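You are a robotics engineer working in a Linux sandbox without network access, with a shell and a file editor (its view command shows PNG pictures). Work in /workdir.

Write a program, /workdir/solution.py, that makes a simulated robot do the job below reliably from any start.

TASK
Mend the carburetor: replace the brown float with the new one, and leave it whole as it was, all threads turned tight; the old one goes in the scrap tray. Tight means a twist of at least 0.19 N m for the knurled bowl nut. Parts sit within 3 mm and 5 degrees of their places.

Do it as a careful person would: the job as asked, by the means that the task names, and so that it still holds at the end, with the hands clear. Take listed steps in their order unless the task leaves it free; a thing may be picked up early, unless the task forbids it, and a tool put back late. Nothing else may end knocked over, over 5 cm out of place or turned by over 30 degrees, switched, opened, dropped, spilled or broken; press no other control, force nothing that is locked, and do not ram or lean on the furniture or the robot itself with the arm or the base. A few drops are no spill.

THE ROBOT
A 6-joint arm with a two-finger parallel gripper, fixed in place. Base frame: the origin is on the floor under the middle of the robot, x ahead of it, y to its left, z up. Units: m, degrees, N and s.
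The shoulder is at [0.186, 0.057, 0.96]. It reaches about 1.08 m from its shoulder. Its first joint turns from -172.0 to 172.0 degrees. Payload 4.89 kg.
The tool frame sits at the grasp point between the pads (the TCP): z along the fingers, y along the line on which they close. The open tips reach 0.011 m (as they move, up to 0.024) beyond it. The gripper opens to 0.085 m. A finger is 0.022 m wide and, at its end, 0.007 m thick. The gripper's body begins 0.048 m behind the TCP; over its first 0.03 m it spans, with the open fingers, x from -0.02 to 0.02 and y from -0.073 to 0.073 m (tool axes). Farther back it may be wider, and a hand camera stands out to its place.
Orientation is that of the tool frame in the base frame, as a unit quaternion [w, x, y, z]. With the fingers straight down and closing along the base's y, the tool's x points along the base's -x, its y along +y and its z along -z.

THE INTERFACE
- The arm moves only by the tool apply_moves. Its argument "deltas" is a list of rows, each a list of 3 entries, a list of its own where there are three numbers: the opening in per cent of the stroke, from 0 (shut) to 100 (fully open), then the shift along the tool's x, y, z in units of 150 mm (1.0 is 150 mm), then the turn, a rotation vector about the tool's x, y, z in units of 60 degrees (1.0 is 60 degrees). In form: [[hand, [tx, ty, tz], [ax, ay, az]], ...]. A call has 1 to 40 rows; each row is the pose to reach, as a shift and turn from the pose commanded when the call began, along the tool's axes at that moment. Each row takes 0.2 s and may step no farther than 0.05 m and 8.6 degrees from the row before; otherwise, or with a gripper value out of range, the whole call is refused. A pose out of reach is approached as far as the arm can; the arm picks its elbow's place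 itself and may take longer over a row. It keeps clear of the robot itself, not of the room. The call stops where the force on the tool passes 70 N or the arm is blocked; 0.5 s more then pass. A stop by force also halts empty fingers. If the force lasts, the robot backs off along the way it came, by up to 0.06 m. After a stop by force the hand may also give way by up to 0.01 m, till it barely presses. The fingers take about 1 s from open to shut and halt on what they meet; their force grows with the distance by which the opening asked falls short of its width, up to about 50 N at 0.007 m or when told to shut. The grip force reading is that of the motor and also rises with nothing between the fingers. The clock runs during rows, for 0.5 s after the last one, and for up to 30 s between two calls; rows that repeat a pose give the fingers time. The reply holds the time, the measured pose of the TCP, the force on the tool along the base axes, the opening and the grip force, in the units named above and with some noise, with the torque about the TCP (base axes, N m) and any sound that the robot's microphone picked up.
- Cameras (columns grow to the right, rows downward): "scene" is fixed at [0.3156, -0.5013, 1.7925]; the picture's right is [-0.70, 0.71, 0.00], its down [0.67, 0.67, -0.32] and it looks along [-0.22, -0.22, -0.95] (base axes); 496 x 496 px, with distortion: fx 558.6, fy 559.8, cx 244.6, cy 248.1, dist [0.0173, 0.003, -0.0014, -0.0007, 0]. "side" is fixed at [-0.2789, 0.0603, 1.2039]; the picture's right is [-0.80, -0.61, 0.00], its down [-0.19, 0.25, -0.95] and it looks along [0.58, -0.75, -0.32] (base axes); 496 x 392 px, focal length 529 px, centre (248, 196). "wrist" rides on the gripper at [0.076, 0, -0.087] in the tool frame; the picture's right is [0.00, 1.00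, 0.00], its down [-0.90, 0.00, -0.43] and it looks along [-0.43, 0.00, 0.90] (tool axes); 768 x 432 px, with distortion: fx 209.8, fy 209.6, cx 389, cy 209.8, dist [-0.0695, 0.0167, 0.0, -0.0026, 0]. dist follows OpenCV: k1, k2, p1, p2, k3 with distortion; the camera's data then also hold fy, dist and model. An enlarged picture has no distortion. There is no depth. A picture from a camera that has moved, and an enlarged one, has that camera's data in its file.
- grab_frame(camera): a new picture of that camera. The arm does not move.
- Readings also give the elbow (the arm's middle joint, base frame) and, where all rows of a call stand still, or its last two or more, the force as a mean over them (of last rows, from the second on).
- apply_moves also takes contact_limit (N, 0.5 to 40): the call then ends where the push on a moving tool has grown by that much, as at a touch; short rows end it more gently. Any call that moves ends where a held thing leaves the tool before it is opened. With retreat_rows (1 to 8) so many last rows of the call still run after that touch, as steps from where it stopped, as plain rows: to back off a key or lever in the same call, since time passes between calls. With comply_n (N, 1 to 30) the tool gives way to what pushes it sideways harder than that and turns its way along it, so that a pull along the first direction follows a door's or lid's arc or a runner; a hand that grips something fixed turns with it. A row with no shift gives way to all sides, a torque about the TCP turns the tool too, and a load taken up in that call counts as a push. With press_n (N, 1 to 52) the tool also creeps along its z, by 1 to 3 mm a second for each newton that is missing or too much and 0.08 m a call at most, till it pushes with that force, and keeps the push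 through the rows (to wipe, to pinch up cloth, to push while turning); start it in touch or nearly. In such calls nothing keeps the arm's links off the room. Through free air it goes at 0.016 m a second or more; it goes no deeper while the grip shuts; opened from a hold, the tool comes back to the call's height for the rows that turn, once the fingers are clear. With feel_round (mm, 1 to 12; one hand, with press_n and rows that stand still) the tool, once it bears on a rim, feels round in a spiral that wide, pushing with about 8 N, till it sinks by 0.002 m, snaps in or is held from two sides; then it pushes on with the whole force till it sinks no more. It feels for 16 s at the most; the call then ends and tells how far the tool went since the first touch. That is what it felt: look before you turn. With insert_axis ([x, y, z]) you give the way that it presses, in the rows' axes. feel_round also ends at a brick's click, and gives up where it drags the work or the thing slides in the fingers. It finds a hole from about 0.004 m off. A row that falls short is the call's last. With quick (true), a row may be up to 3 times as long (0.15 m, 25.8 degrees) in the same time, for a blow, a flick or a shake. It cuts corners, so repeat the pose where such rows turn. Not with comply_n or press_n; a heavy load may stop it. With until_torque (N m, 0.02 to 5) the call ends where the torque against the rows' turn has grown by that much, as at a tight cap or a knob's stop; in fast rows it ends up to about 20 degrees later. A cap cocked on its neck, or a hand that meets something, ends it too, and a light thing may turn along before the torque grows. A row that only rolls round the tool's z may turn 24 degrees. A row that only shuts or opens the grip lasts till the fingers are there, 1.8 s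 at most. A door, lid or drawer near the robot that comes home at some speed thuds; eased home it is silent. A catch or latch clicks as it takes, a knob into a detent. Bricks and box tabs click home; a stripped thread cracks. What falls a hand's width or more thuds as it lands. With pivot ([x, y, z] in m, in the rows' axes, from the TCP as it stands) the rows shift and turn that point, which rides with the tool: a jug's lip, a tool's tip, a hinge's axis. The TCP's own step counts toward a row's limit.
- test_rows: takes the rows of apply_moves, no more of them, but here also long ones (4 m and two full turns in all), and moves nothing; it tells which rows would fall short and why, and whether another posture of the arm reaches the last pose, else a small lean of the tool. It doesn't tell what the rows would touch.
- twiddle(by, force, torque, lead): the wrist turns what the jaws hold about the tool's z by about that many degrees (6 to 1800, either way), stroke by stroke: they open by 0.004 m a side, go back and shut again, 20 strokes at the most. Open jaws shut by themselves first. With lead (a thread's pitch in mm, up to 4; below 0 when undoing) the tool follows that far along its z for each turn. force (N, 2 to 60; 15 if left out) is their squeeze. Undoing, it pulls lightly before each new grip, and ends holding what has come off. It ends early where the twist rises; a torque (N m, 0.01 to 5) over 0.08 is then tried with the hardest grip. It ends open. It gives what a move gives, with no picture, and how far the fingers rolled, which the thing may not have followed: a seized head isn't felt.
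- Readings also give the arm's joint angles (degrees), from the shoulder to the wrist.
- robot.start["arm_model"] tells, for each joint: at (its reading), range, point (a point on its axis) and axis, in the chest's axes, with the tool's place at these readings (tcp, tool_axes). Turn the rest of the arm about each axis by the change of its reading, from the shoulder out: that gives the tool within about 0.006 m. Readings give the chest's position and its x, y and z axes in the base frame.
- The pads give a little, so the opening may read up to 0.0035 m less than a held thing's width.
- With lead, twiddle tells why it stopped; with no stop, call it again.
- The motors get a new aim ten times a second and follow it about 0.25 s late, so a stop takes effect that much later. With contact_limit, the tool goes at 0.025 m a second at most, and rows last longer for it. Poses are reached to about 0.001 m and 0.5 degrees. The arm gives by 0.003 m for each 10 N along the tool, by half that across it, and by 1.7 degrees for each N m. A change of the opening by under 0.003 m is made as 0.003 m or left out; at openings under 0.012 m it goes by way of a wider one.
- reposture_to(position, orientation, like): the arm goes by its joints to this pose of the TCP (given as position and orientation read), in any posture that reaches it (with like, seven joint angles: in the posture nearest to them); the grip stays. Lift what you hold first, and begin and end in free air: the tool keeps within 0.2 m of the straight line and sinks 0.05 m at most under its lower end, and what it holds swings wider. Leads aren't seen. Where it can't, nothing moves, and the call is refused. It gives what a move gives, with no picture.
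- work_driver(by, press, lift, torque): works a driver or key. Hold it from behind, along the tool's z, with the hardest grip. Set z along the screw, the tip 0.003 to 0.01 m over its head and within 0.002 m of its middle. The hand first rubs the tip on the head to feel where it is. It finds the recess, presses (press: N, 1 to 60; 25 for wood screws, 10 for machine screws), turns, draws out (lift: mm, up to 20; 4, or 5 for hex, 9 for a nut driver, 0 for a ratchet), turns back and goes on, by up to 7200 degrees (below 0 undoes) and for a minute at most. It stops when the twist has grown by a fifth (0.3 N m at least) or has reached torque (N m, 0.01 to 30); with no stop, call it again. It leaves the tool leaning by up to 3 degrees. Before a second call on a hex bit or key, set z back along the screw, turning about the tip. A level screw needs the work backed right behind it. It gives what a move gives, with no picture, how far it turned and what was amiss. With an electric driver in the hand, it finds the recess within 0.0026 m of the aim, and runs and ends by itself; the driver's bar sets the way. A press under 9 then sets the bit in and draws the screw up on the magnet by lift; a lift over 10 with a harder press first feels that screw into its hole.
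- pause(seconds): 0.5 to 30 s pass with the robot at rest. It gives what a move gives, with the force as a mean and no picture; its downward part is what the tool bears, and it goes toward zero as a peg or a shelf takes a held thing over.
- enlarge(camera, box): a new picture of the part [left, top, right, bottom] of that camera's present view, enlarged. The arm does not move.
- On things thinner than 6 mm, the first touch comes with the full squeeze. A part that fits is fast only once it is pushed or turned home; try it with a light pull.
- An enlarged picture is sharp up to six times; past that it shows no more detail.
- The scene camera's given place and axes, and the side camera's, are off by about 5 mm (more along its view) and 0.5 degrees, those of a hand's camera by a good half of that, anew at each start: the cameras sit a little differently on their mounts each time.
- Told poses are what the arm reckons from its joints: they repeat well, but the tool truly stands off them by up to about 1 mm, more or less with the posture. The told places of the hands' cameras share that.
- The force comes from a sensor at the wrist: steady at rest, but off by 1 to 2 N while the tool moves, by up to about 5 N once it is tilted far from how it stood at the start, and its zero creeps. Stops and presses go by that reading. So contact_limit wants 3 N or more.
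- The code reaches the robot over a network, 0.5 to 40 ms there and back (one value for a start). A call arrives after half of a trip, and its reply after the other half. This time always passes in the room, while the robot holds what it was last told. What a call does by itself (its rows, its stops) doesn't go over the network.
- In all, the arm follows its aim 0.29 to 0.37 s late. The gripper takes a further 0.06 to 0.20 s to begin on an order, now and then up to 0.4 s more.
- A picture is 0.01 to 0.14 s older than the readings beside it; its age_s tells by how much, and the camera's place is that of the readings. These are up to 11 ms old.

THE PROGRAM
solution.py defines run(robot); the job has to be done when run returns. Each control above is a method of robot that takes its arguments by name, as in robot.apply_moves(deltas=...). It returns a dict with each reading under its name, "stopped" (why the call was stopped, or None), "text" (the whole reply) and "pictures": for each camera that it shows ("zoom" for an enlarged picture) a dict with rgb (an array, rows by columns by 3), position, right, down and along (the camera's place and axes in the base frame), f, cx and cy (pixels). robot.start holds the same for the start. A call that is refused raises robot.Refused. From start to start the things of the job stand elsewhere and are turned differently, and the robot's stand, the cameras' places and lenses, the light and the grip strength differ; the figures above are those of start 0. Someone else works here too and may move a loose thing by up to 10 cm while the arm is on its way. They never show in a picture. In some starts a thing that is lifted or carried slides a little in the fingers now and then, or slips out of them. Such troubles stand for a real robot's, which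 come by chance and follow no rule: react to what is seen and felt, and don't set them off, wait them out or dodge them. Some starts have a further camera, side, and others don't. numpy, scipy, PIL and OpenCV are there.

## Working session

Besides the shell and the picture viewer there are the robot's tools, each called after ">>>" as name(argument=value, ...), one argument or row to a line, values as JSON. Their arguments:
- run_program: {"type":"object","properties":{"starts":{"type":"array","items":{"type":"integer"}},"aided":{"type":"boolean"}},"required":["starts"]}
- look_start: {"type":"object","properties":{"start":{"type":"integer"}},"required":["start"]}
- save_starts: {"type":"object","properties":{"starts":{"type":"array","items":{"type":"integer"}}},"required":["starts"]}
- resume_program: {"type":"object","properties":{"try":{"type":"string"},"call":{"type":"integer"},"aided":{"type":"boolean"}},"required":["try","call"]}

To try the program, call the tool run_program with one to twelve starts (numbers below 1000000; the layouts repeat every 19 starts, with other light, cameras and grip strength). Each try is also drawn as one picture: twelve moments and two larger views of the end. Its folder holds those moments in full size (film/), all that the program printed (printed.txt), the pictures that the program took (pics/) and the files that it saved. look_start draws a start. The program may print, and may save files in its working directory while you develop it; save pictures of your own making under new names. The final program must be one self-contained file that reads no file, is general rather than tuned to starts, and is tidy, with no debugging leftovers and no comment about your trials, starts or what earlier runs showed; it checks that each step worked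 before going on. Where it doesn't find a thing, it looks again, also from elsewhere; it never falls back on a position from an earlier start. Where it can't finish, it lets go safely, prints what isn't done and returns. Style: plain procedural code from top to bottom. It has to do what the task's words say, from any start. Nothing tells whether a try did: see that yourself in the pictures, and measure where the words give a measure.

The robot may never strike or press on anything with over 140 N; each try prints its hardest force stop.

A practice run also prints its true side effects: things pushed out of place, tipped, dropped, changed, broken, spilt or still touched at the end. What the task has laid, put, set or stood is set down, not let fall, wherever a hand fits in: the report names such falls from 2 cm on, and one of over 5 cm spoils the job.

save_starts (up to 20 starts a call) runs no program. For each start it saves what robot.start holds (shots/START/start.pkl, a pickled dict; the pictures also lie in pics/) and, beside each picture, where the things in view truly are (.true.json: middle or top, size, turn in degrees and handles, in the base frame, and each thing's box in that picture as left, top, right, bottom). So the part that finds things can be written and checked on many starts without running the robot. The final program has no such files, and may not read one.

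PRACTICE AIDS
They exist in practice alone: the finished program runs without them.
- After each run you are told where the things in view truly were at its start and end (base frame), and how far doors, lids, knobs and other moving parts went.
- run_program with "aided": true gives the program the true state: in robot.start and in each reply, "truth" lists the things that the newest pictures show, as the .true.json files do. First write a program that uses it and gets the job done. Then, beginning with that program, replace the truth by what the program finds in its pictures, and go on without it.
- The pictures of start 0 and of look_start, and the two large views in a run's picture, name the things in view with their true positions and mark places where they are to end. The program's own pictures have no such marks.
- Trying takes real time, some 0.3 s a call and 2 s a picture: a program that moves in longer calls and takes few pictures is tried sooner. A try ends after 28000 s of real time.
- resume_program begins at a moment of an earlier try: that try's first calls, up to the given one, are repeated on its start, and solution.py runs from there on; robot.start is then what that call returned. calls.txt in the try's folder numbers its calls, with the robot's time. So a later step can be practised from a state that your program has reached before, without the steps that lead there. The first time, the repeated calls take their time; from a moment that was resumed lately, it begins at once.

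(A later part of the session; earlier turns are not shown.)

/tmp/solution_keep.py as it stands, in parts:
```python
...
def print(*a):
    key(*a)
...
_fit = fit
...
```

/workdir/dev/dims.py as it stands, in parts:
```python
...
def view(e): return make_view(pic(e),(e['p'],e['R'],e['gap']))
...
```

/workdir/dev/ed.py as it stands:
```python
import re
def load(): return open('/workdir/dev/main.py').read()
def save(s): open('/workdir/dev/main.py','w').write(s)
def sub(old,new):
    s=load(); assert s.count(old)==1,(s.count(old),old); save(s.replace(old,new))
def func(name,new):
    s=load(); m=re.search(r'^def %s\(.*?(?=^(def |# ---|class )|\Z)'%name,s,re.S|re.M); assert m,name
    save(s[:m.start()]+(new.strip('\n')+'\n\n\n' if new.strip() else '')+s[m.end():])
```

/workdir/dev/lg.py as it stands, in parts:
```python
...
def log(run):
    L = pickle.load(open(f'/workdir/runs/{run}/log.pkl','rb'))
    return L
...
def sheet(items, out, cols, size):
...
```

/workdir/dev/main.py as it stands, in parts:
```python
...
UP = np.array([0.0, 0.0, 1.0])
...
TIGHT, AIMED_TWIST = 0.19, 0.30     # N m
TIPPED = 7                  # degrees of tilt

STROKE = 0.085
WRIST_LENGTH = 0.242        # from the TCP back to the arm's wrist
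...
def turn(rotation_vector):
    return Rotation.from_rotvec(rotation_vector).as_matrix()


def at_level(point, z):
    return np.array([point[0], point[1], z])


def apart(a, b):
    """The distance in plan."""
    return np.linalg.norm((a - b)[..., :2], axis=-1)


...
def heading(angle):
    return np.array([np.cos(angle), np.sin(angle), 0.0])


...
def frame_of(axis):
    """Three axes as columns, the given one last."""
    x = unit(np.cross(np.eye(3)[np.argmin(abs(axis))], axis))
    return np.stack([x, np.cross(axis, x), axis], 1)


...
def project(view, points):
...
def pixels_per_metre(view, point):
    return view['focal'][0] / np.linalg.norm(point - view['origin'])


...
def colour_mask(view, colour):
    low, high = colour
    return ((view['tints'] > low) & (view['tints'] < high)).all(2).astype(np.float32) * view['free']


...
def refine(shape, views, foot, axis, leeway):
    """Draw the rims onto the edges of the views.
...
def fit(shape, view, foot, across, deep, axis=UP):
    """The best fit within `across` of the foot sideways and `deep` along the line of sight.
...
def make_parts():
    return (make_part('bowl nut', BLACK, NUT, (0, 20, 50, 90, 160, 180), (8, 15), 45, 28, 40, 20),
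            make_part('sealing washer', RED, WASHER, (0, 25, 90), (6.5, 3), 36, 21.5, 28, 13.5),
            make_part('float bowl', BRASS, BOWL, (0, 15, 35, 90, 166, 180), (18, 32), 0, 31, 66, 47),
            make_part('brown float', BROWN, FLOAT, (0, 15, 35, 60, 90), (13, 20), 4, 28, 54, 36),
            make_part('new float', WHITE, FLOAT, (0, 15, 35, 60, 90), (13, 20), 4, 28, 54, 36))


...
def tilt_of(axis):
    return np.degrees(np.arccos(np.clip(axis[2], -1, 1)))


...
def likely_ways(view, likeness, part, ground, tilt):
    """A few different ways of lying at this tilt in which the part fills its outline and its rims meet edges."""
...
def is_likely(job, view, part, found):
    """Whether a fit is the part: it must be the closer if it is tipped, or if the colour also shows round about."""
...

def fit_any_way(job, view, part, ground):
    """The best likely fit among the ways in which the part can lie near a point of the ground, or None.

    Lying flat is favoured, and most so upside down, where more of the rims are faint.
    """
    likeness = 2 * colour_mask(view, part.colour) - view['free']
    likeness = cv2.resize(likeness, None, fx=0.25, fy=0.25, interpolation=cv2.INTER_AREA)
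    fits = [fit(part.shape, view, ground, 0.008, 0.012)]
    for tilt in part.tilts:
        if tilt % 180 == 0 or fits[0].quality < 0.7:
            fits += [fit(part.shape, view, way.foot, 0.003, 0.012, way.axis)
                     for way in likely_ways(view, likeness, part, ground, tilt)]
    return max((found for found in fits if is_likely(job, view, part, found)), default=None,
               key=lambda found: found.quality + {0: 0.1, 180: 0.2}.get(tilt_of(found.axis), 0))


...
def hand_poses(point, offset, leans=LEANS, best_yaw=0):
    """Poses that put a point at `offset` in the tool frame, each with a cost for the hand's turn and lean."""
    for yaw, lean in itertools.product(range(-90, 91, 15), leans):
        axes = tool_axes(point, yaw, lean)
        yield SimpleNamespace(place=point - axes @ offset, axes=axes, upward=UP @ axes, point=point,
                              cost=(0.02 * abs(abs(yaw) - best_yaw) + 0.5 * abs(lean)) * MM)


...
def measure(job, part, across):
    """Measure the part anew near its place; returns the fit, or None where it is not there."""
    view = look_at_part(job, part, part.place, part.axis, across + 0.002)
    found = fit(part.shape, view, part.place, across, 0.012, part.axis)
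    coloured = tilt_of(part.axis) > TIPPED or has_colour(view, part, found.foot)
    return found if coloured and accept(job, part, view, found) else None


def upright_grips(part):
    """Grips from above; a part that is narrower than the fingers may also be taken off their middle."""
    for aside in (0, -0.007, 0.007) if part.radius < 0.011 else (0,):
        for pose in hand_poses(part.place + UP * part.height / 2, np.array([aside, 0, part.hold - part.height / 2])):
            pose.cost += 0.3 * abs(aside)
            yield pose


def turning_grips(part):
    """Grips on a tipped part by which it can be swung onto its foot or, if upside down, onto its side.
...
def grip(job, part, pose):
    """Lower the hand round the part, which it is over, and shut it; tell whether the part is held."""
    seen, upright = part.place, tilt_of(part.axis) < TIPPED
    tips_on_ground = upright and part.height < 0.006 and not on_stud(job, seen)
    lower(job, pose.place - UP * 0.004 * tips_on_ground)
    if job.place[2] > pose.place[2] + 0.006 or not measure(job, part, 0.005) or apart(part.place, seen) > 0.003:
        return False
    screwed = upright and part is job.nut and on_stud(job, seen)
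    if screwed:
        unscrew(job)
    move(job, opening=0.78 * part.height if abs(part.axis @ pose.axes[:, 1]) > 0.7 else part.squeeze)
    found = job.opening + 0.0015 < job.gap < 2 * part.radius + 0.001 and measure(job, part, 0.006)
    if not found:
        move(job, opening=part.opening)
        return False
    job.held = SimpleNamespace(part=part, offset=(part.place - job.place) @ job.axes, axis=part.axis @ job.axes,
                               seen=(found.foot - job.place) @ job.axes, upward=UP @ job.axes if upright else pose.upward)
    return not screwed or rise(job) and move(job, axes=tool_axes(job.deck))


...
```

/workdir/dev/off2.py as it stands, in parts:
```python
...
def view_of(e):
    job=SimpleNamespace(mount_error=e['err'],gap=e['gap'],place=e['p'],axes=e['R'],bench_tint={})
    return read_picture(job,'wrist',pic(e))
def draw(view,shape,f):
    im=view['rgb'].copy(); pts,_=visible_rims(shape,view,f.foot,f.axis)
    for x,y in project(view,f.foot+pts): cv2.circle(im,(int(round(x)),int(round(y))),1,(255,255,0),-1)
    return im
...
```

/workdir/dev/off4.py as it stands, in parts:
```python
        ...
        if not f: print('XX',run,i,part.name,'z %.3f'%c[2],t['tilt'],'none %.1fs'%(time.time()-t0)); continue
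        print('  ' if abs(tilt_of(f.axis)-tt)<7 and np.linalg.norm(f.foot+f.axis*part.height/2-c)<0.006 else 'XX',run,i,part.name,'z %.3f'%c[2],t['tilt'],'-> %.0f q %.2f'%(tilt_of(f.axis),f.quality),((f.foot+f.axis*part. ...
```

```bash
cd /workdir && grep -v test_rows runs/026_start26/out.txt | sed -n '/^\[302 /,/^\[360 /p' | grep -v "> " | cut -c1-230 | head -70; python - <<'E'
import sys; sys.path.insert(0,'dev')
from lg import *
from main import *
from off2 import view_of, draw
nut,washer,bowl,old,new=make_parts()
L=log('026_start31'); deck=np.array([0.775,-0.0705,0.808]); job=SimpleNamespace(deck=deck)
ids=[i for i,e in enumerate(L) if int(e['tag'].split()[0])>150 and 'dist' not in e['meta'] and 'inspect' in e['tag'] and apart(e['p'],deck)<0.03]
print(ids); items=[]
for i in ids[:4]:
    e=L[i]; v=view_of(e); t=[t for t in e['truth'] if 'float bowl' in t['name']][0]; c=np.array(t['centre'])
    f=fit(bowl.shape,v,deck,0.008,0.012); best=None
    for a in range(0,360,45):
        ax=turn(np.radians(6)*heading(np.radians(a)))@UP
        g=fit(bowl.shape,v,c-ax*0.018,0.003,0.004,ax)
        if best is None or g.quality>best.quality: best=g
    print(i,f.quality,(f.foot-deck)*1000,'best',best.quality,tilt_of(best.axis),(best.foot-deck)*1000,is_likely(job,v,bowl,best))
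    items.append((draw(v,bowl.shape,best),str(i)))
sheet(items,'/tmp/m1.png',2,640)
E
```

```text
[302 579.5]       enlarge wrist pic 105
[302 579.5]       < accept float bowl True q 0.79 tilt 0 head 0 true ([-20.0, -775.0, 826.0], 0, True) place [-19.9, -775.4, 808.2] free-place [-0.3, 0.1, 0.2] ERR [0.1, -0.4, 0.4]
[302 579.5]     < inspect float bowl True 
[302 579.5]   < find float bowl  
[302 579.5] < transfer float bowl  
[302 579.5] KEY recovered float bowl in 57 calls
[303 582.1]     apply_moves {} 2 position: [-0.0199, -0.7757, 0.91]; wrist_force: [0.1, 0.4, 0.3]; mean force: [0.06, 0.48, 0.21]; moment: [-0.01, 0.04, 0.02]; finger_gap: 0.0278; gripper_force: 0.1
[305 583.6]         apply_moves {} 3 position: [-0.0057, -0.6987, 0.9104]; wrist_force: [0.0, 0.1, 0.4]; moment: [0.02, 0.0, 0.02]; finger_gap: 0.0278; gripper_force: 0.0
[305 583.6]       < hover  lean 0 then 0 yaw -15 cost 2.4 point [-3.7, -692.5, 741.7]
[306 583.6]       grab_frame wrist pic 106
[307 583.6]       enlarge wrist pic 107
[307 583.6]       KEY measure off sealing washer [0.0, 0.2, 2.5] q 0.99 tilt 13 head 64 true ([-3.0, -680.0, 741.0], 0, True)
[307 583.6]       < accept sealing washer True q 0.99 tilt 13 head 64 true ([-3.0, -680.0, 741.0], 0, True) place [-3.1, -680.1, 742.1] free-place [-0.1, -0.3, -1.5] ERR [0.0, 0.2, 2.5]
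[309 586.6]         apply_moves {} 3 position: [-0.0032, -0.6793, 0.9101]; wrist_force: [0.5, 0.0, 0.6]; moment: [0.01, 0.08, 0.02]; finger_gap: 0.0278; gripper_force: 0.0
[309 586.6]       < hover  lean 0 then 0 yaw 0 cost 0.0 point [-3.0, -679.8, 741.7]
[310 586.6]       grab_frame wrist pic 108
[311 586.6]       enlarge wrist pic 109
[311 586.6]       < accept sealing washer True q 0.83 tilt 0 head 0 true ([-3.0, -680.0, 741.0], 0, True) place [-2.9, -680.3, 740.3] free-place [0.0, 0.2, 0.7] ERR [0.1, -0.3, 0.7]
[311 586.6]     < inspect sealing washer True 
[311 586.6]   < find sealing washer  
[313 588.4]       apply_moves {} 2 position: [-0.0028, -0.6804, 0.91]; wrist_force: [0.0, 0.3, 0.5]; moment: [-0.02, 0.02, 0.02]; finger_gap: 0.0278; gripper_force: 0.0
[313 588.4]     < hover  lean 0 then 0 yaw 0 cost 0.0 point [-2.9, -680.3, 741.7]
[314 593.9]     apply_moves {'contact_limit': 8} 22 position: [-0.0027, -0.68, 0.7928]; wrist_force: [0.1, 0.4, 0.6]; moment: [-0.02, 0.01, 0.02]; finger_gap: 0.0278; gripper_force: 0.1
[315 597.1]     apply_moves {'contact_limit': 4} 14 position: [-0.0028, -0.6802, 0.7637]; wrist_force: [-0.1, 0.4, 1.0]; moment: [-0.02, -0.03, 0.05]; finger_gap: 0.0281; gripper_force: 0.0; stopped in row 13: the force on the too
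[316 597.1]       enlarge wrist pic 110
[316 597.1]       fit q 1.00 [-2.8, -680.4, 740.2]
[316 597.1]       < accept sealing washer True q 1.00 tilt 0 head 0 true ([-3.0, -680.0, 741.0], 0, True) place [-2.8, -680.3, 740.3] free-place [-0.0, -0.0, -0.1] ERR [0.2, -0.3, 0.7]
[316 597.1]     < measure sealing washer  
[317 599.0]     apply_moves {} 2 position: [-0.0027, -0.6803, 0.7643]; wrist_force: [0.0, 0.2, 3.3]; mean force: [0.2, 0.31, 2.38]; moment: [0.01, -0.07, 0.03]; finger_gap: 0.017; gripper_force: 20.1
[318 599.0]       enlarge wrist pic 111
[318 599.0]       fit q 0.96 [-2.6, -680.5, 740.3]
[318 599.0]       < accept sealing washer True q 0.96 tilt 0 head 0 true ([-3.0, -680.0, 742.0], 0, True) place [-2.6, -680.5, 740.3] free-place [-0.0, -0.0, -0.0] ERR [0.4, -0.5, -0.3]
[318 599.0]     < measure sealing washer  
[318 599.0]   < take sealing washer True sealing washer q 0.96 offset [-0.2, 0.2, 24.0] HELDERR ([0.4, -0.5, -0.3], 0)
[319 600.5]       apply_moves {} 3 position: [-0.0028, -0.6803, 0.8078]; wrist_force: [0.2, 0.4, -0.2]; moment: [-0.05, 0.02, 0.03]; finger_gap: 0.017; gripper_force: 19.3
[321 602.5]       apply_moves {} 6 position: [-0.0195, -0.7751, 0.8959]; wrist_force: [0.4, 0.7, 0.0]; moment: [-0.11, 0.07, 0.03]; finger_gap: 0.0233; gripper_force: 0.1
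[321 602.5]       KEY The sealing washer slipped out of the fingers.
[322 605.0]       pause {'seconds': 2} 0 position: [-0.0195, -0.7751, 0.896]; wrist_force: [-0.1, 0.7, 0.3]; mean force: [0.2, 0.55, 0.15]; moment: [-0.08, 0.0, 0.02]; finger_gap: 0.0233; gripper_force: 0.1
[323 605.0]       grab_frame scene pic 112
[324 605.0]       grab_frame wrist pic 113
[324 605.0]       KEY dropped sealing washer row 3 from [0.4, 0.3, 87.6] to [42.9, 55.4, -67.3] tilt 180 fresh True
[324 605.0]     KEY no hover
[324 605.0]     < hover  
[324 605.0]     < check_hold False 
[324 605.0]   < thread_on False 
[325 606.2]     apply_moves {} 2 position: [-0.0197, -0.775, 0.9101]; wrist_force: [0.0, 0.1, 0.2]; moment: [0.03, 0.01, 0.03]; finger_gap: 0.0133; gripper_force: 0.1
[326 607.7]     apply_moves {} 2 position: [-0.0196, -0.775, 0.9101]; wrist_force: [0.0, 0.3, 0.2]; mean force: [0.18, 0.18, 0.26]; moment: [0.01, 0.01, 0.02]; finger_gap: 0.0285; gripper_force: 0.0
[328 608.9]         apply_moves {} 2 position: [-0.0207, -0.7754, 0.9099]; wrist_force: [0.3, 0.4, -0.1]; moment: [-0.02, 0.07, 0.02]; finger_gap: 0.0285; gripper_force: 0.0
[328 608.9]       < hover  lean 0 then 0 yaw 0 cost 0.0 point [-19.9, -775.4, 845.7]
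[329 608.9]       grab_frame wrist pic 114
[330 608.9]       enlarge wrist pic 115
[330 608.9]       KEY measure off sealing washer [6.7, -39.1, 102.0] q 0.56 tilt 23 head -120 true ([23.0, -720.0, 741.0], 180, True)
[330 608.9]       < accept sealing washer True q 0.56 tilt 23 head -120 true ([23.0, -720.0, 741.0], 180, True) place [30.0, -758.7, 841.8] free-place [0.0, 0.0, 0.0] ERR [6.7, -39.1, 102.0]
[332 613.7]         apply_moves {} 11 position: [0.0298, -0.7589, 0.9105]; wrist_force: [-0.1, 0.1, 0.5]; moment: [0.0, -0.03, 0.04]; finger_gap: 0.0285; gripper_force: 0.0
[332 613.7]       < hover  lean 0 then 0 yaw -75 cost 1.5 point [29.7, -759.1, 839.8]
[333 613.7]       grab_frame wrist pic 116
[334 613.7]       enlarge wrist pic 117
[334 613.7]     < inspect sealing washer False 
[335 613.7]     grab_frame wrist pic 118
[337 618.3]         apply_moves {} 9 position: [0.0278, -0.7129, 0.9104]; wrist_force: [0.3, -0.2, 0.2]; moment: [0.07, 0.03, 0.04]; finger_gap: 0.0285; gripper_force: 0.1
[337 618.3]       < hover  lean 6 then 6 yaw -15 cost 5.4 point [25.1, -721.4, 741.7]
[338 618.3]       grab_frame wrist pic 119
[339 618.3]       enlarge wrist pic 120
[339 618.3]       < accept sealing washer True q 0.88 tilt 0 head 0 true ([23.0, -720.0, 741.0], 180, True) place [23.7, -720.8, 740.3] free-place [0.1, 0.2, 0.5] ERR [0.7, -0.8, 0.7]
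[339 618.3]     < inspect sealing washer True 
[339 618.3]   < find sealing washer  
[341 620.2]       apply_moves {} 2 position: [0.0268, -0.7121, 0.9102]; wrist_force: [0.4, 0.1, 0.4]; moment: [0.04, 0.04, 0.02]; finger_gap: 0.0285; gripper_force: 0.0
[341 620.2]     < hover  lean 6 then 6 yaw -15 cost 5.4 point [23.7, -720.8, 741.7]
[342 625.8]     apply_moves {'contact_limit': 8} 23 position: [0.0264, -0.7121, 0.7921]; wrist_force: [0.1, 0.3, 0.6]; moment: [0.0, 0.02, 0.03]; finger_gap: 0.0285; gripper_force: 0.0
[343 629.0]     apply_moves {'contact_limit': 4} 14 position: [0.0261, -0.7127, 0.7646]; wrist_force: [0.2, 0.3, 0.8]; moment: [-0.02, 0.04, 0.03]; finger_gap: 0.0285; gripper_force: 0.1; stopped in row 13: the force on the tool c
[55, 58, 63, 65, 67, 69, 77, 79, 87]
55 0.380619 [0.424 0.106 7.101] best 0.75686073 5.894425424378282 [2.013 2.759 8.131] True
58 0.37887233 [0.421 0.139 7.113] best 0.75980127 5.851481915572231 [2.025 2.751 8.107] True
63 0.4016711 [-4.706 -0.112 12.316] best 0.7778392 5.798046254625623 [2.208 2.562 8.178] True
65 0.41268513 [ 1.214  5.874 12.792] best 0.7574751 5.540347682142106 [1.925 2.928 8.205] True
```

View /tmp/m1.png

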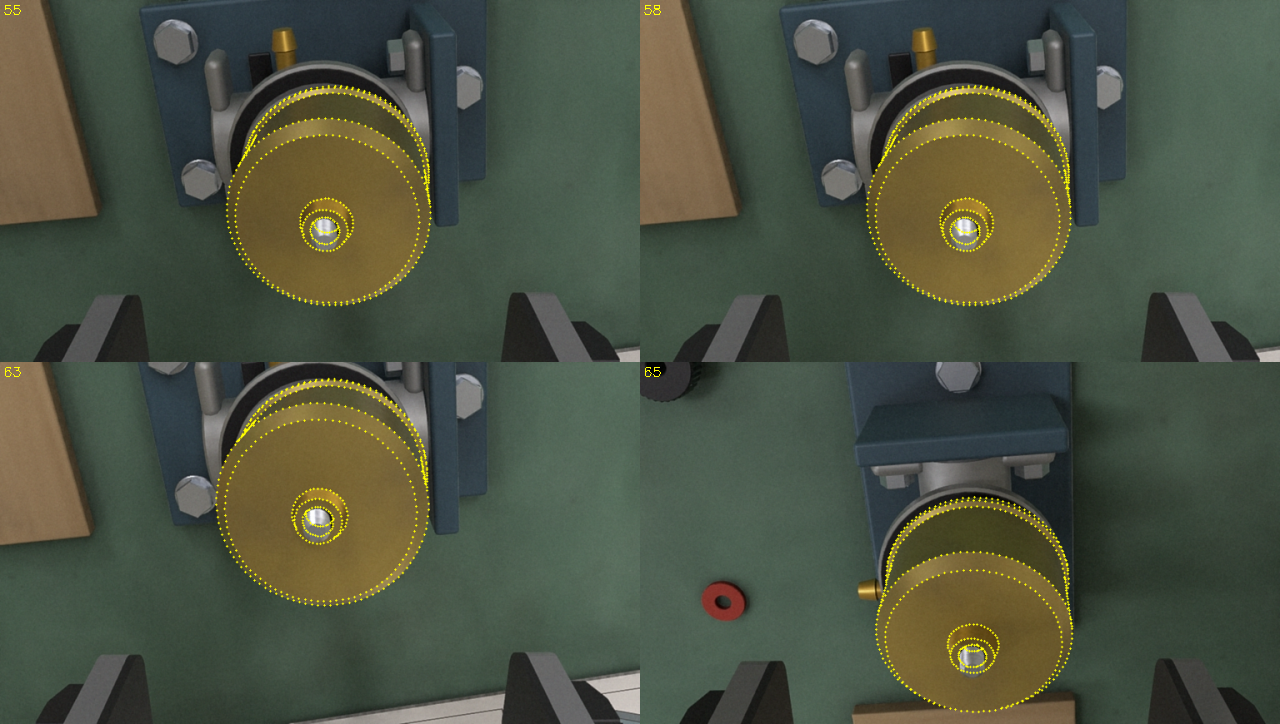

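```bash
cd /workdir && python - <<'E'
import sys; sys.path.insert(0,'dev')
from ed import *
func('fit_any_way','''
def fit_part(view, part, foot, across, axis=UP):
    """The best fit of the part near a place; where it does not fit lying flat, it may be a little askew."""
    found = fit(part.shape, view, foot, across, 0.012, axis)
    if found.quality < 0.6 and abs(axis[2]) == 1:
        askew = refine(part.shape, [view], found.foot, axis, np.repeat([0.005, 0.17], 3))
        return askew if askew.quality > found.quality + 0.15 and abs(askew.axis[2]) > 0.97 else found
    return found


def fit_any_way(job, view, part, ground):
    """The best likely fit among the ways in which the part can lie near a point of the ground, or None.

    Lying flat is favoured, and most so upside down, where more of the rims are faint.
    """
    likeness = 2 * colour_mask(view, part.colour) - view['free']
    likeness = cv2.resize(likeness, None, fx=0.25, fy=0.25, interpolation=cv2.INTER_AREA)
    fits = [fit_part(view, part, ground, 0.008)]
    for tipped in (False, True):
        if not tipped or max(found.quality for found in fits) < 0.7:
            fits += [fit_part(view, part, way.foot, 0.003, way.axis) for tilt in part.tilts
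                     if bool(tilt % 180) == tipped for way in likely_ways(view, likeness, part, ground, tilt)]
    return max((found for found in fits if is_likely(job, view, part, found)), default=None,
               key=lambda found: found.quality + {0: 0.1, 180: 0.2}.get(tilt_of(found.axis), 0))
''')
sub("found = fit(part.shape, view, part.place, across, 0.012, part.axis)","found = fit_part(view, part, part.place, across, part.axis)")
func('upright_grips','''
def upright_grips(part):
    """Grips from above. A small, thin part may be taken off the fingers' middle, best at their lower edge."""
    thin = part.height < THIN
    for aside in (0, -0.007, 0.007) if thin else (0,):
        for pose in hand_poses(part.place + UP * part.height / 2, np.array([aside, 0, part.hold - part.height / 2])):
            pose.cost += thin * (0.3 * abs(aside) + 10 * (aside * pose.upward[0] + 0.011 * abs(pose.upward[0])))
            yield pose
''')
sub("upright and part.height < 0.006 and","upright and part.height < THIN and")
sub("TIPPED = 7                  # degrees of tilt\n","TIPPED = 7                  # degrees of tilt\nTHIN = 0.006                # a lower part is taken with the fingertips on the ground\n")
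E
python dev/off4.py 'bowl' 026_start31 | grep -v "^ok" | head; grep -n -B3 "measure off bowl nut" runs/026_start25/out.txt | grep pic | cut -c1-100
python - <<'E'
import sys; sys.path.insert(0,'dev')
from lg import *
import main
from main import *
from off2 import view_of, draw
nut,washer,bowl,old,new=make_parts()
L=log('026_start25'); items=[]; job=SimpleNamespace(deck=np.array([-0.02,-0.825,0.808]))
FITS=[]; _fit=main.fit
def spy(shape,view,foot,a,d,axis=UP):
    r=_fit(shape,view,foot,a,d,axis); FITS.append((axis,r)); return r
main.fit=spy
H=lambda a:(round(tilt_of(a)),round(np.degrees(np.arctan2(a[1],a[0]))))
for i,e in enumerate(L):
    if e['tag'].split()[0] not in ('488','499','545'): continue
    v=view_of(e); t=[t for t in e['truth'] if 'knurled' in t['name']][0]; c=np.array(t['centre'])
    FITS.clear(); f=fit_any_way(job,v,nut,at_level(c,0.7405))
    print(i,t['yaw'],[(H(a),H(r.axis),round(float(r.quality),2)) for a,r in FITS])
    res=[]
    for a in range(0,360,10):
        ax=heading(np.radians(a)); res.append(_fit(nut.shape,v,c-ax*0.0075,0.002,0.002,ax))
    res=[r for r in res if np.linalg.norm(r.foot+r.axis*.0075-c)<0.003]
    best=max(res,key=lambda r:r.quality)
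    print('  best',H(best.axis),best.quality,((best.foot+best.axis*.0075-c)*1000).round(1))
    m=np.uint8(colour_mask(v,nut.colour)*255)
    items+= [(draw(v,nut.shape,f)[100:330,250:520],str(i)),(draw(v,nut.shape,best)[100:330,250:520],'best'),(np.dstack([m]*3)[100:330,250:520],'')]
sheet(items,'/tmp/m1.png',3,400)
E
```

```text
   026_start31 13 bowl nut z 0.854 0 -> 0 q 0.90 [ 0.1 -0.8  0.1] 0.6s
   026_start31 27 bowl nut z 0.753 90 -> 90 q 0.71 [ 0.4 -1.2  1.9] 3.9s
   026_start31 32 bowl nut z 0.753 90 -> 90 q 0.76 [-0.9 -0.4  2.3] 4.3s
   026_start31 37 bowl nut z 0.747 0 -> 0 q 0.76 [ 0.  -0.5  1.8] 0.5s
   026_start31 49 float bowl z 0.826 0 -> 0 q 0.79 [-0.  -1.1  0. ] 0.7s
XX 026_start31 55 float bowl z 0.834 6 none 7.4s
XX 026_start31 58 float bowl z 0.834 6 none 6.6s
XX 026_start31 63 float bowl z 0.834 6 none 6.5s
1184-[487 764.6]       grab_frame wrist pic 155
1185-[488 764.6]       enlarge wrist pic 156
1215-[498 787.0]       grab_frame wrist pic 158
1216-[499 787.0]       enlarge wrist pic 159
1230-[504 801.8]       enlarge wrist pic 160
1238-[506 803.7]       enlarge wrist pic 161
1272-[520 830.8]       grab_frame wrist pic 163
1273-[521 830.8]       enlarge wrist pic 164
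1287-[526 846.7]       enlarge wrist pic 165
1329-[544 871.2]       grab_frame wrist pic 168
1330-[545 871.2]       enlarge wrist pic 169
1344-[550 886.8]       enlarge wrist pic 170
1352-[552 889.1]       enlarge wrist pic 171
156 -80.0 [((0, 0), (0, 0), 0.38), ((0, 0), (0, 0), 0.42), ((180, -90), (180, -90), 0.43), ((20, 103), (20, 98), 0.4), ((20, -134), (17, -133), 0.39), ((50, -180), (50, 175), 0.48), ((50, 172), (51, 172), 0.47), ((90, -171), (89, -171), 0.58), ((90, -165), (89, -169), 0.59), ((90, -177), (89, -173), 0.62), ((90, 15), (91, 12), 0.54), ((90, -129), (91, -129), 0.4), ((160, -81), (160, -81), 0.43), ((160, -99), (162, -98), 0.45)]
  best (89, -170) 0.6488551 [0.1 1.2 1.6]
159 -80.0 [((0, 0), (0, 0), 0.41), ((0, 0), (0, 0), 0.36), ((180, -90), (180, -90), 0.4), ((20, 94), (20, 94), 0.42), ((20, 121), (20, 117), 0.39), ((50, -180), (50, 180), 0.47), ((50, 168), (53, 167), 0.49), ((90, -171), (89, -171), 0.59), ((90, -165), (89, -169), 0.6), ((90, -177), (89, -173), 0.61), ((90, 9), (92, 9), 0.65), ((90, -45), (92, -46), 0.46), ((160, -64), (161, -65), 0.49), ((160, -29), (161, -26), 0.43)]
  best (90, -170) 0.64174026 [0.3 1.1 1. ]
169 -67.0 [((0, 0), (0, 0), 0.4), ((0, 0), (0, 0), 0.43), ((180, -90), (180, -90), 0.4), ((20, 173), (22, -179), 0.42), ((20, 156), (21, 159), 0.42), ((50, 172), (51, 172), 0.47), ((50, 165), (49, 163), 0.48), ((90, -159), (89, -157), 0.62), ((90, -153), (88, -156), 0.56), ((90, 21), (92, 20), 0.51), ((90, -165), (89, -162), 0.46), ((90, 27), (91, 25), 0.44), ((160, -99), (161, -102), 0.42), ((160, -46), (160, -43), 0.45)]
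  best (89, -158) 0.57938015 [0.4 1.5 1.6]
```

View /tmp/m1.png

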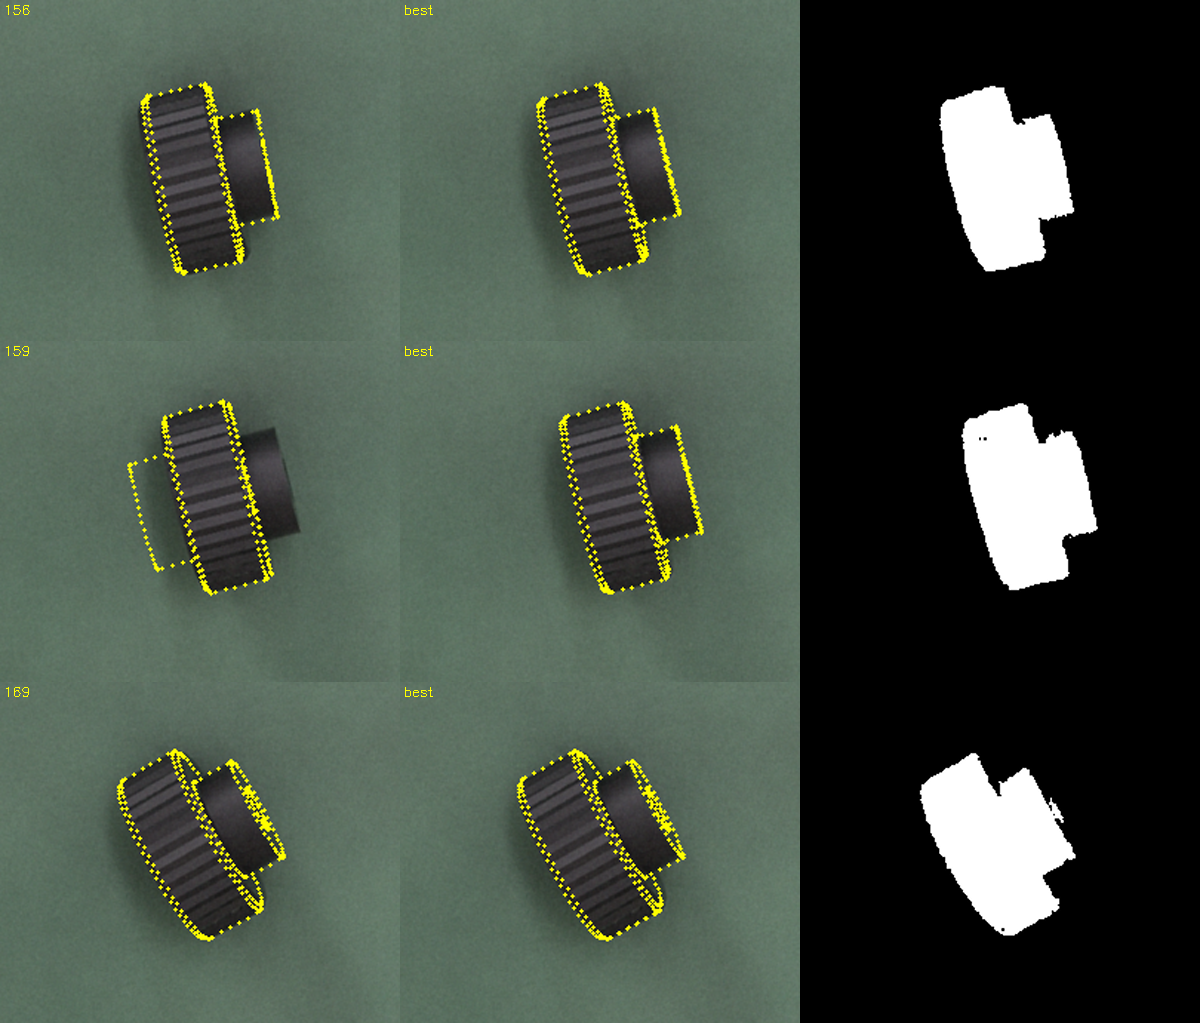

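```bash
cd /workdir && python - <<'E'
import sys; sys.path.insert(0,'dev')
from lg import *
import main
from main import *
from off2 import view_of, draw
nut,washer,bowl,old,new=make_parts()
L=log('026_start31'); deck=np.array([0.775,-0.0705,0.808]); job=SimpleNamespace(deck=deck)
for i in (55,58,63):
    v=view_of(L[i]); f=fit(bowl.shape,v,deck,0.008,0.012)
    print(i,f.quality)
    g=f
    for k in range(3):
        g=refine(bowl.shape,[v],g.foot,g.axis,np.repeat([0.005,0.17],3)); print('   ',g.quality,tilt_of(g.axis),(g.foot-deck)*1000)
    for a in range(0,360,90):
        ax=turn(np.radians(6)*heading(np.radians(a)))@UP
        g=fit(bowl.shape,v,f.foot+0.025*(UP-ax),0.003,0.012,ax); print('  start',a,g.quality,tilt_of(g.axis),(g.foot-deck)*1000)
E
```

```text
55 0.380619
    0.52033854 2.815548035566854 [1.003 1.456 7.665]
    0.53248715 3.9444179400334014 [1.08  2.011 8.63 ]
    0.7507405 5.802193353084978 [1.978 2.753 8.155]
  start 0 0.6482219 5.807573015347636 [1.962 2.757 8.183]
  start 90 0.33607015 5.691030815751021 [-4.62   0.214 10.354]
  start 180 0.31912836 5.594174448351337 [-5.604 -0.5   17.151]
  start 270 0.5244374 5.492554373316635 [3.014 1.459 8.037]
58 0.37887233
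    0.5067919 2.8317245667891116 [0.994 1.459 7.712]
    0.5283407 3.9537336923755984 [1.084 1.996 8.652]
    0.75059247 5.817535562778326 [1.978 2.752 8.15 ]
  start 0 0.5807431 5.731945832038804 [1.935 2.786 8.131]
  start 90 0.37806323 6.213992266351959 [-4.49   0.326  9.493]
  start 180 0.32422185 5.344005607476929 [-7.581 -2.362 18.068]
  start 270 0.53490186 5.537052870628265 [3.043 1.504 7.978]
63 0.4016711
    0.4003193 0.6123568554880223 [-4.922 -0.192 13.407]
    0.36918843 0.6457709776450554 [-5.103 -0.112 14.616]
    0.39067233 0.8548390418805428 [-5.319 -0.007 16.602]
  start 0 0.5193031 5.283899010933558 [0.071 2.914 9.575]
  start 90 0.4069045 5.311710395296001 [-2.573 -0.316  6.589]
  start 180 0.38180846 6.063420571094002 [-6.099 -2.903 20.333]
  start 270 0.38777474 7.962528669896622 [ 0.874  1.381 13.014]
```

```bash
cd /workdir && python - <<'E'
import sys; sys.path.insert(0,'dev')
from ed import *
func('fit_part','''
def fit_part(view, part, foot, across, axis=UP):
    """The best fit of the part near a place; where it does not fit lying flat, it may be a little askew."""
    found = askew = fit(part.shape, view, foot, across, 0.012, axis)
    for _ in range(4 if 0.2 < found.quality < 0.6 and abs(axis[2]) == 1 else 0):
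        askew = refine(part.shape, [view], askew.foot, askew.axis, np.repeat([0.005, 0.17], 3))
    return askew if askew.quality > found.quality + 0.12 and abs(askew.axis[2]) > 0.97 else found


def standing(view, likeness, part, found):
    """How well a fit meets the edges and fills its outline with the part's colour.

    Lying flat is favoured, and most so upside down, where more of the rims are faint.
    """
    outline = cv2.convexHull(np.int32(project(view, found.foot + part.hull @ frame_of(found.axis).T) * 2))
    filled = (cv2.fillConvexPoly(np.zeros_like(likeness), outline, 1, shift=3) * likeness).sum()
    area = np.pi * (part.radius * pixels_per_metre(view, found.foot) / 4) ** 2
    return found.quality + 0.5 * filled / area + {0: 0.1, 180: 0.2}.get(tilt_of(found.axis), 0)
''')
func('fit_any_way','''
def fit_any_way(job, view, part, ground):
    """The best likely fit among the ways in which the part can lie near a point of the ground, or None."""
    likeness = 2 * colour_mask(view, part.colour) - view['free']
    likeness = cv2.resize(likeness, None, fx=0.25, fy=0.25, interpolation=cv2.INTER_AREA)
    fits = [fit_part(view, part, ground, 0.008)]
    for tipped in (False, True):
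        if not tipped or max(found.quality for found in fits) < 0.7:
            fits += [fit_part(view, part, way.foot, 0.003, way.axis) for tilt in part.tilts
                     if bool(tilt % 180) == tipped for way in likely_ways(view, likeness, part, ground, tilt)]
    fits = [found for found in fits if is_likely(job, view, part, found)]
    return max(fits, key=lambda found: standing(view, likeness, part, found), default=None)
''')
E
sed -i 's/np.linalg.norm(f.foot+f.axis\*part.height\/2-c)<0.006/np.linalg.norm(f.foot+f.axis*part.height\/2-c)<0.004/' dev/off4.py
(python dev/off4.py '' 026_start25 026_start31 026_start22 026_start26 022_start1 026_start27 > /tmp/o4_a.txt &  python dev/off4.py '' 022_start15 026_start29 026_start32 026_start30 022_start8 021_start2 > /tmp/o4_b.txt; wait); cat /tmp/o4_a.txt /tmp/o4_b.txt > /tmp/o4_after.txt; cut -c1-2 /tmp/o4_after.txt | sort | uniq -c; grep -E "^(XX|FP)" /tmp/o4_after.txt | cut -c1-150; awk '{print $NF}' /tmp/o4_after.txt | sort -n | tail -3
```

```text
    263   
      3 XX
     56 ok
XX 026_start31 63 float bowl z 0.834 6 none 8.0s
XX 022_start15 160 bowl nut z 0.752 156 -> 22 q 0.73 [ 3.2  0.5 -9.8] 5.0s
XX 022_start15 162 bowl nut z 0.752 156 -> 22 q 0.73 [ 3.2  0.6 -9.1] 5.1s
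8.2s
8.3s
8.5s
```

```bash
cd /workdir && for r in 026_start26 026_start30 026_start27; do echo == $r; grep -v test_rows runs/$r/out.txt | grep -v "> " | grep -B9 -A8 "not down float bowl" | sed 's/wrist_force/F/; s/moment.*finger_gap/gap/' | cut -c1-200; done; grep -c "not down" runs/026*/out.txt | tr '\n' ' '
```

```text
== 026_start26
[288 564.8]     < hover  lean 0 then 0 yaw 0 cost 0.0 point [-19.9, -775.4, 808.3]
[289 564.8]       enlarge wrist pic 102
[289 564.8]       fit q 0.87 [-20.4, -775.6, 871.3]
[289 564.8]     < check_hold True float bowl q 0.87 offset [0.0, 0.3, 30.8] HELDERR ([0.9, -0.4, 0.7], 0)
[290 567.6]       apply_moves {'contact_limit': 8} 8 position: [-0.0204, -0.7756, 0.8662]; F: [0.2, 0.1, -0.3]; gap: 0.0514; gripper_force: 23.6
[291 569.1]       apply_moves {'contact_limit': 4} 14 position: [-0.0205, -0.7758, 0.8586]; F: [0.1, 0.6, -0.3]; gap: 0.0514; gripper_force: 23.2; stopped in row 5: the force on the tool changed by as
[292 569.1]         enlarge wrist pic 103
[292 569.1]         fit q 0.87 [-20.0, -776.0, 827.8]
[292 569.1]       < check_hold True float bowl q 0.87 offset [0.0, 0.3, 30.8] HELDERR ([-0.1, 0.2, 1.0], 0)
[292 569.1]     KEY not down float bowl high [-0.2, -0.4, 19.5] [ 0.1  0.6 -0.3]
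[292 569.1]     < set_down False 
[293 570.6]     apply_moves {} 2 position: [-0.0204, -0.7755, 0.8628]; F: [0.2, 0.4, -0.7]; gap: 0.0514; gripper_force: 23.6
[294 571.7]       apply_moves {} 2 position: [-0.0206, -0.7749, 0.8626]; F: [-0.4, 0.1, -0.8]; gap: 0.0514; gripper_force: 23.6
[295 574.5]       apply_moves {'contact_limit': 4} 13 position: [-0.0203, -0.7748, 0.8392]; F: [0.2, 0.3, 1.0]; gap: 0.0514; gripper_force: 23.6; stopped in row 11: the force on the tool changed by as
[296 576.0]       apply_moves {} 2 position: [-0.0203, -0.7748, 0.8392]; F: [-0.1, 0.2, 0.5]; mean force: [0.14, 0.36, 0.67]; gap: 0.0655; gripper_force: 0.0
[296 576.0]     < set_down True 
[296 576.0]   < thread_on True 
[297 577.3]     apply_moves {} 3 position: [-0.0201, -0.7748, 0.9103]; F: [0.3, 0.2, 0.1]; gap: 0.0655; gripper_force: 0.1
== 026_start30
[325 643.2]     < hover  lean 0 then 0 yaw 0 cost 0.0 point [874.9, -120.0, 809.0]
[326 643.2]       enlarge wrist pic 109
[326 643.2]       fit q 0.86 [875.4, -119.7, 872.2]
[326 643.2]     < check_hold True float bowl q 0.86 offset [-0.1, -0.4, 30.9] HELDERR ([0.0, -0.2, 1.4], 1)
[327 645.7]       apply_moves {'contact_limit': 8} 8 position: [0.8758, -0.1196, 0.8672]; F: [-0.6, 0.4, -1.0]; gap: 0.0508; gripper_force: 18.3
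[328 647.3]       apply_moves {'contact_limit': 4} 14 position: [0.876, -0.1197, 0.8591]; F: [-1.7, 0.4, -1.5]; gap: 0.0508; gripper_force: 18.5; stopped in row 5: the force on the tool changed by as 
[329 647.3]         enlarge wrist pic 110
[329 647.3]         fit q 0.85 [876.2, -119.8, 828.1]
[329 647.3]       < check_hold True float bowl q 0.85 offset [-0.1, -0.4, 30.9] HELDERR ([0.0, -0.1, 1.4], 1)
[329 647.3]     KEY not down float bowl high [1.1, 0.2, 19.2] [-1.7  0.4 -1.5]
[329 647.3]     < set_down False 
[330 648.8]     apply_moves {} 2 position: [0.8759, -0.1198, 0.8628]; F: [-0.5, 0.8, -2.1]; gap: 0.0508; gripper_force: 18.0
[331 649.8]       apply_moves {} 2 position: [0.8744, -0.1194, 0.8637]; F: [-0.3, 0.4, -1.9]; gap: 0.0508; gripper_force: 18.1
[332 652.6]       apply_moves {'contact_limit': 4} 13 position: [0.8748, -0.1198, 0.8398]; F: [-0.7, 0.3, -0.4]; gap: 0.0508; gripper_force: 18.1; stopped in row 12: the force on the tool changed by a
[333 654.1]       apply_moves {} 2 position: [0.8748, -0.1198, 0.8398]; F: [-0.9, 0.6, -0.5]; mean force: [-0.83, 0.49, -0.57]; gap: 0.0661; gripper_force: 0.2
[333 654.1]     < set_down True 
[333 654.1]   < thread_on True 
[334 655.3]     apply_moves {} 3 position: [0.8744, -0.1195, 0.9111]; F: [-0.9, 0.5, -1.2]; gap: 0.0661; gripper_force: 0.0
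== 026_start27
[323 602.7]     < hover  lean 0 then 0 yaw 0 cost 0.1 point [874.8, -219.4, 808.3]
[324 602.7]       enlarge wrist pic 109
[324 602.7]       fit q 0.89 [874.9, -219.9, 871.4]
[324 602.7]     < check_hold True float bowl q 0.89 offset [-0.4, 0.7, 30.9] HELDERR ([-0.3, 0.2, 0.4], 0)
[325 605.4]       apply_moves {'contact_limit': 8} 8 position: [0.8745, -0.2208, 0.8662]; F: [0.0, -0.1, -0.5]; gap: 0.0512; gripper_force: 16.9
[326 608.0]       apply_moves {'contact_limit': 4} 14 position: [0.8746, -0.2206, 0.845]; F: [0.1, 0.3, 0.8]; gap: 0.0512; gripper_force: 17.0; stopped in row 11: the force on the tool changed by as m
[327 608.0]         enlarge wrist pic 110
[327 608.0]         fit q 0.82 [875.1, -220.3, 814.1]
[327 608.0]       < check_hold True float bowl q 0.82 offset [-0.4, 0.7, 30.9] HELDERR ([0.1, 1.0, 0.3], 1)
[327 608.0]     KEY not down float bowl high [0.4, -0.5, 5.8] [0.1 0.3 0.8]
[327 608.0]     < set_down False 
[328 609.4]     apply_moves {} 2 position: [0.8745, -0.2206, 0.8486]; F: [0.2, -0.6, -0.5]; gap: 0.0512; gripper_force: 16.9
[329 610.5]       apply_moves {} 2 position: [0.874, -0.2197, 0.8496]; F: [0.1, -0.3, -0.5]; gap: 0.0512; gripper_force: 17.6
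[330 612.4]       apply_moves {'contact_limit': 4} 8 position: [0.8741, -0.2202, 0.8392]; F: [0.4, -0.2, 1.1]; gap: 0.0512; gripper_force: 17.4; stopped in row 7: the force on the tool changed by as m
[331 613.8]       apply_moves {} 2 position: [0.8741, -0.2202, 0.8392]; F: [0.0, -0.3, 0.5]; mean force: [0.15, -0.21, 0.68]; gap: 0.066; gripper_force: 0.1
[331 613.8]     < set_down True 
[331 613.8]   < thread_on True 
[332 615.1]     apply_moves {} 3 position: [0.8742, -0.2201, 0.91]; F: [-0.2, 0.0, 0.0]; gap: 0.066; gripper_force: 0.0
runs/026_start21/out.txt:0 runs/026_start22/out.txt:0 runs/026_start23/out.txt:0 runs/026_start24/out.txt:0 runs/026_start25/out.txt:2 runs/026_start26/out.txt:1 runs/026_start27/out.txt:2 runs/026_start28/out.txt:0 runs/026_start29/out.txt:0 runs/026_start30/out.txt:4 runs/026_start31/out.txt:0 runs/026_start32/out.txt:0 
```

```bash
cd /workdir && grep KEY runs/026_start30/out.txt | cut -c1-160 | head -32; echo; grep KEY runs/026_start25/out.txt | cut -c1-160 | head -44
```

```text
[49 276.0]       KEY apply_moves heard: thud
[49 276.0]       KEY The bowl nut slipped out of the fingers.
[52 278.5]       KEY dropped bowl nut row 2 from [-99.3, -0.9, 7.6] to [-54.9, 0.0, -62.0] tilt 0 fresh True
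[52 278.5]     KEY no hover
[62 289.4] KEY recovered bowl nut in 38 calls
[74 302.6]       KEY The sealing washer slipped out of the fingers.
[77 305.1]       KEY dropped sealing washer row 0 from [-0.8, 0.1, 87.7] to [0.1, 0.0, 36.0] tilt 0 fresh True
[77 305.1]     KEY no hover
[102 330.3] KEY recovered sealing washer in 40 calls
[115 346.6]       KEY The float bowl slipped out of the fingers.
[118 349.2]       KEY dropped float bowl row 1 from [-0.1, 0.1, 93.7] to [0.1, 0.0, 17.0] tilt 0 fresh True
[118 349.2]     KEY no hover
[143 377.3] KEY recovered float bowl in 41 calls
[162 402.3]       KEY apply_moves heard: thud
[162 402.3]       KEY The brown float slipped out of the fingers.
[165 404.8]       KEY dropped brown float row 4 from [0.7, 139.2, 3.0] to [9.1, 79.0, -52.0] tilt 22 fresh True
[165 404.8]     KEY no hover
[189 453.5]     KEY not down brown float high [0.5, 0.2, 12.7] [-0.4  1.1  0. ]
[196 461.5]     KEY not down brown float high [-0.1, 0.2, 12.3] [-0.7  1.4 -0.2]
[203 469.2]     KEY not down brown float high [0.3, 0.0, 12.3] [-0.9  0.9 -0.1]
[240 524.7] KEY recovered brown float in 97 calls
[255 546.8]       KEY The new float slipped out of the fingers.
[258 549.3]       KEY dropped new float row 3 from [13.4, 32.1, 91.4] to [35.1, 163.0, -59.0] tilt 180 fresh True
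[258 549.3]     KEY no hover
[289 591.0] KEY recovered new float in 49 calls
[306 620.0]       KEY The float bowl slipped out of the fingers.
[309 622.6]       KEY dropped float bowl row 1 from [-88.2, -86.9, 6.6] to [-87.9, -89.0, -51.0] tilt 0 fresh True
[309 622.6]     KEY no hover
[329 647.3]     KEY not down float bowl high [1.1, 0.2, 19.2] [-1.7  0.4 -1.5]
[339 657.5] KEY recovered float bowl in 50 calls
[352 675.4]       KEY The sealing washer slipped out of the fingers.
[355 678.0]       KEY dropped sealing washer row 1 from [-104.9, 56.1, -1.1] to [-105.9, 56.0, -68.0] tilt 0 fresh True

[53 250.7]       KEY The bowl nut slipped out of the fingers.
[56 253.2]       KEY dropped bowl nut row 5 from [-0.2, 120.7, 3.4] to [-1.1, 97.1, -60.3] tilt 0 fresh True
[56 253.2]     KEY no hover
[66 264.6] KEY recovered bowl nut in 37 calls
[78 277.4]       KEY The sealing washer slipped out of the fingers.
[81 280.0]       KEY dropped sealing washer row 0 from [-0.2, -0.1, 87.4] to [-0.1, -0.9, 37.7] tilt 0 fresh True
[81 280.0]     KEY no hover
[107 307.4] KEY recovered sealing washer in 41 calls
[120 324.2]       KEY The float bowl slipped out of the fingers.
[123 326.8]       KEY dropped float bowl row 1 from [-0.0, 0.4, 93.3] to [0.9, -0.9, 18.7] tilt 0 fresh True
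[123 326.8]     KEY no hover
[149 356.8] KEY recovered float bowl in 42 calls
[168 380.1]       KEY The brown float slipped out of the fingers.
[171 382.7]       KEY dropped brown float row 8 from [218.1, -0.2, 3.4] to [172.9, 2.1, -57.3] tilt 0 fresh True
[171 382.7]     KEY no hover
[193 416.3]   KEY not taken brown float 0.0541
[207 433.3]   KEY not taken brown float 0.0541
[224 459.5]   KEY not taken brown float 0.0541
[238 476.8]   KEY not taken brown float 0.0541
[269 514.1] KEY recovered brown float in 120 calls
[284 537.9]       KEY The new float slipped out of the fingers.
[287 540.4]       KEY dropped new float row 2 from [55.3, -15.6, 87.7] to [121.9, -29.9, -57.3] tilt 0 fresh True
[287 540.4]     KEY no hover
[318 581.0] KEY recovered new float in 49 calls
[331 600.5]       KEY The float bowl slipped out of the fingers.
[334 603.1]       KEY dropped float bowl row 1 from [133.5, 50.4, 7.2] to [132.9, 50.1, -49.3] tilt 0 fresh True
[334 603.1]     KEY no hover
[354 629.4]     KEY not down float bowl high [-0.5, -0.1, 5.7] [0.5 1.  0.9]
[358 633.2]     KEY not down float bowl high [0.7, -0.5, 5.6] [ 0.   0.6 -1.3]
[368 642.6] KEY recovered float bowl in 50 calls
[383 662.7]       KEY The sealing washer slipped out of the fingers.
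[386 665.3]       KEY dropped sealing washer row 4 from [-0.0, -0.1, 87.2] to [-15.1, 54.1, -66.3] tilt 0 fresh True
[386 665.3]     KEY no hover
[416 696.0] KEY recovered sealing washer in 48 calls
[431 716.0]       KEY The bowl nut slipped out of the fingers.
[434 718.5]       KEY dropped bowl nut row 3 from [0.2, 0.0, 90.9] to [-26.1, 192.1, -60.3] tilt 180 fresh True
[434 718.5]     KEY no hover
[488 764.6]       KEY measure off bowl nut [-4.6, -0.8, -0.1] q 0.45 tilt 180 head -90 true ([2.0, -708.0, 753.0], 90, True)
[493 780.1]       KEY MISSED bowl nut measure bowl nut q 0.43 tilt 180 head -90 true ([2.0, -708.0, 753.0], 90, True)
[493 780.1]   KEY not taken bowl nut 0.0405
[499 787.0]       KEY measure off bowl nut [-5.2, -0.5, -1.1] q 0.65 tilt 92 head 9 true ([2.0, -708.0, 753.0], 90, True)
[504 801.8]       KEY measure off bowl nut [-6.0, -0.4, -1.2] q 0.78 tilt 91 head 9 true ([2.0, -708.0, 753.0], 90, True)
[506 803.7]       KEY measure off bowl nut [-5.0, -0.3, -0.2] q 0.72 tilt 91 head 10 true ([2.0, -708.0, 752.0], 90, True)
[511 816.9]     KEY held tilt bowl nut 178 believed 1
```

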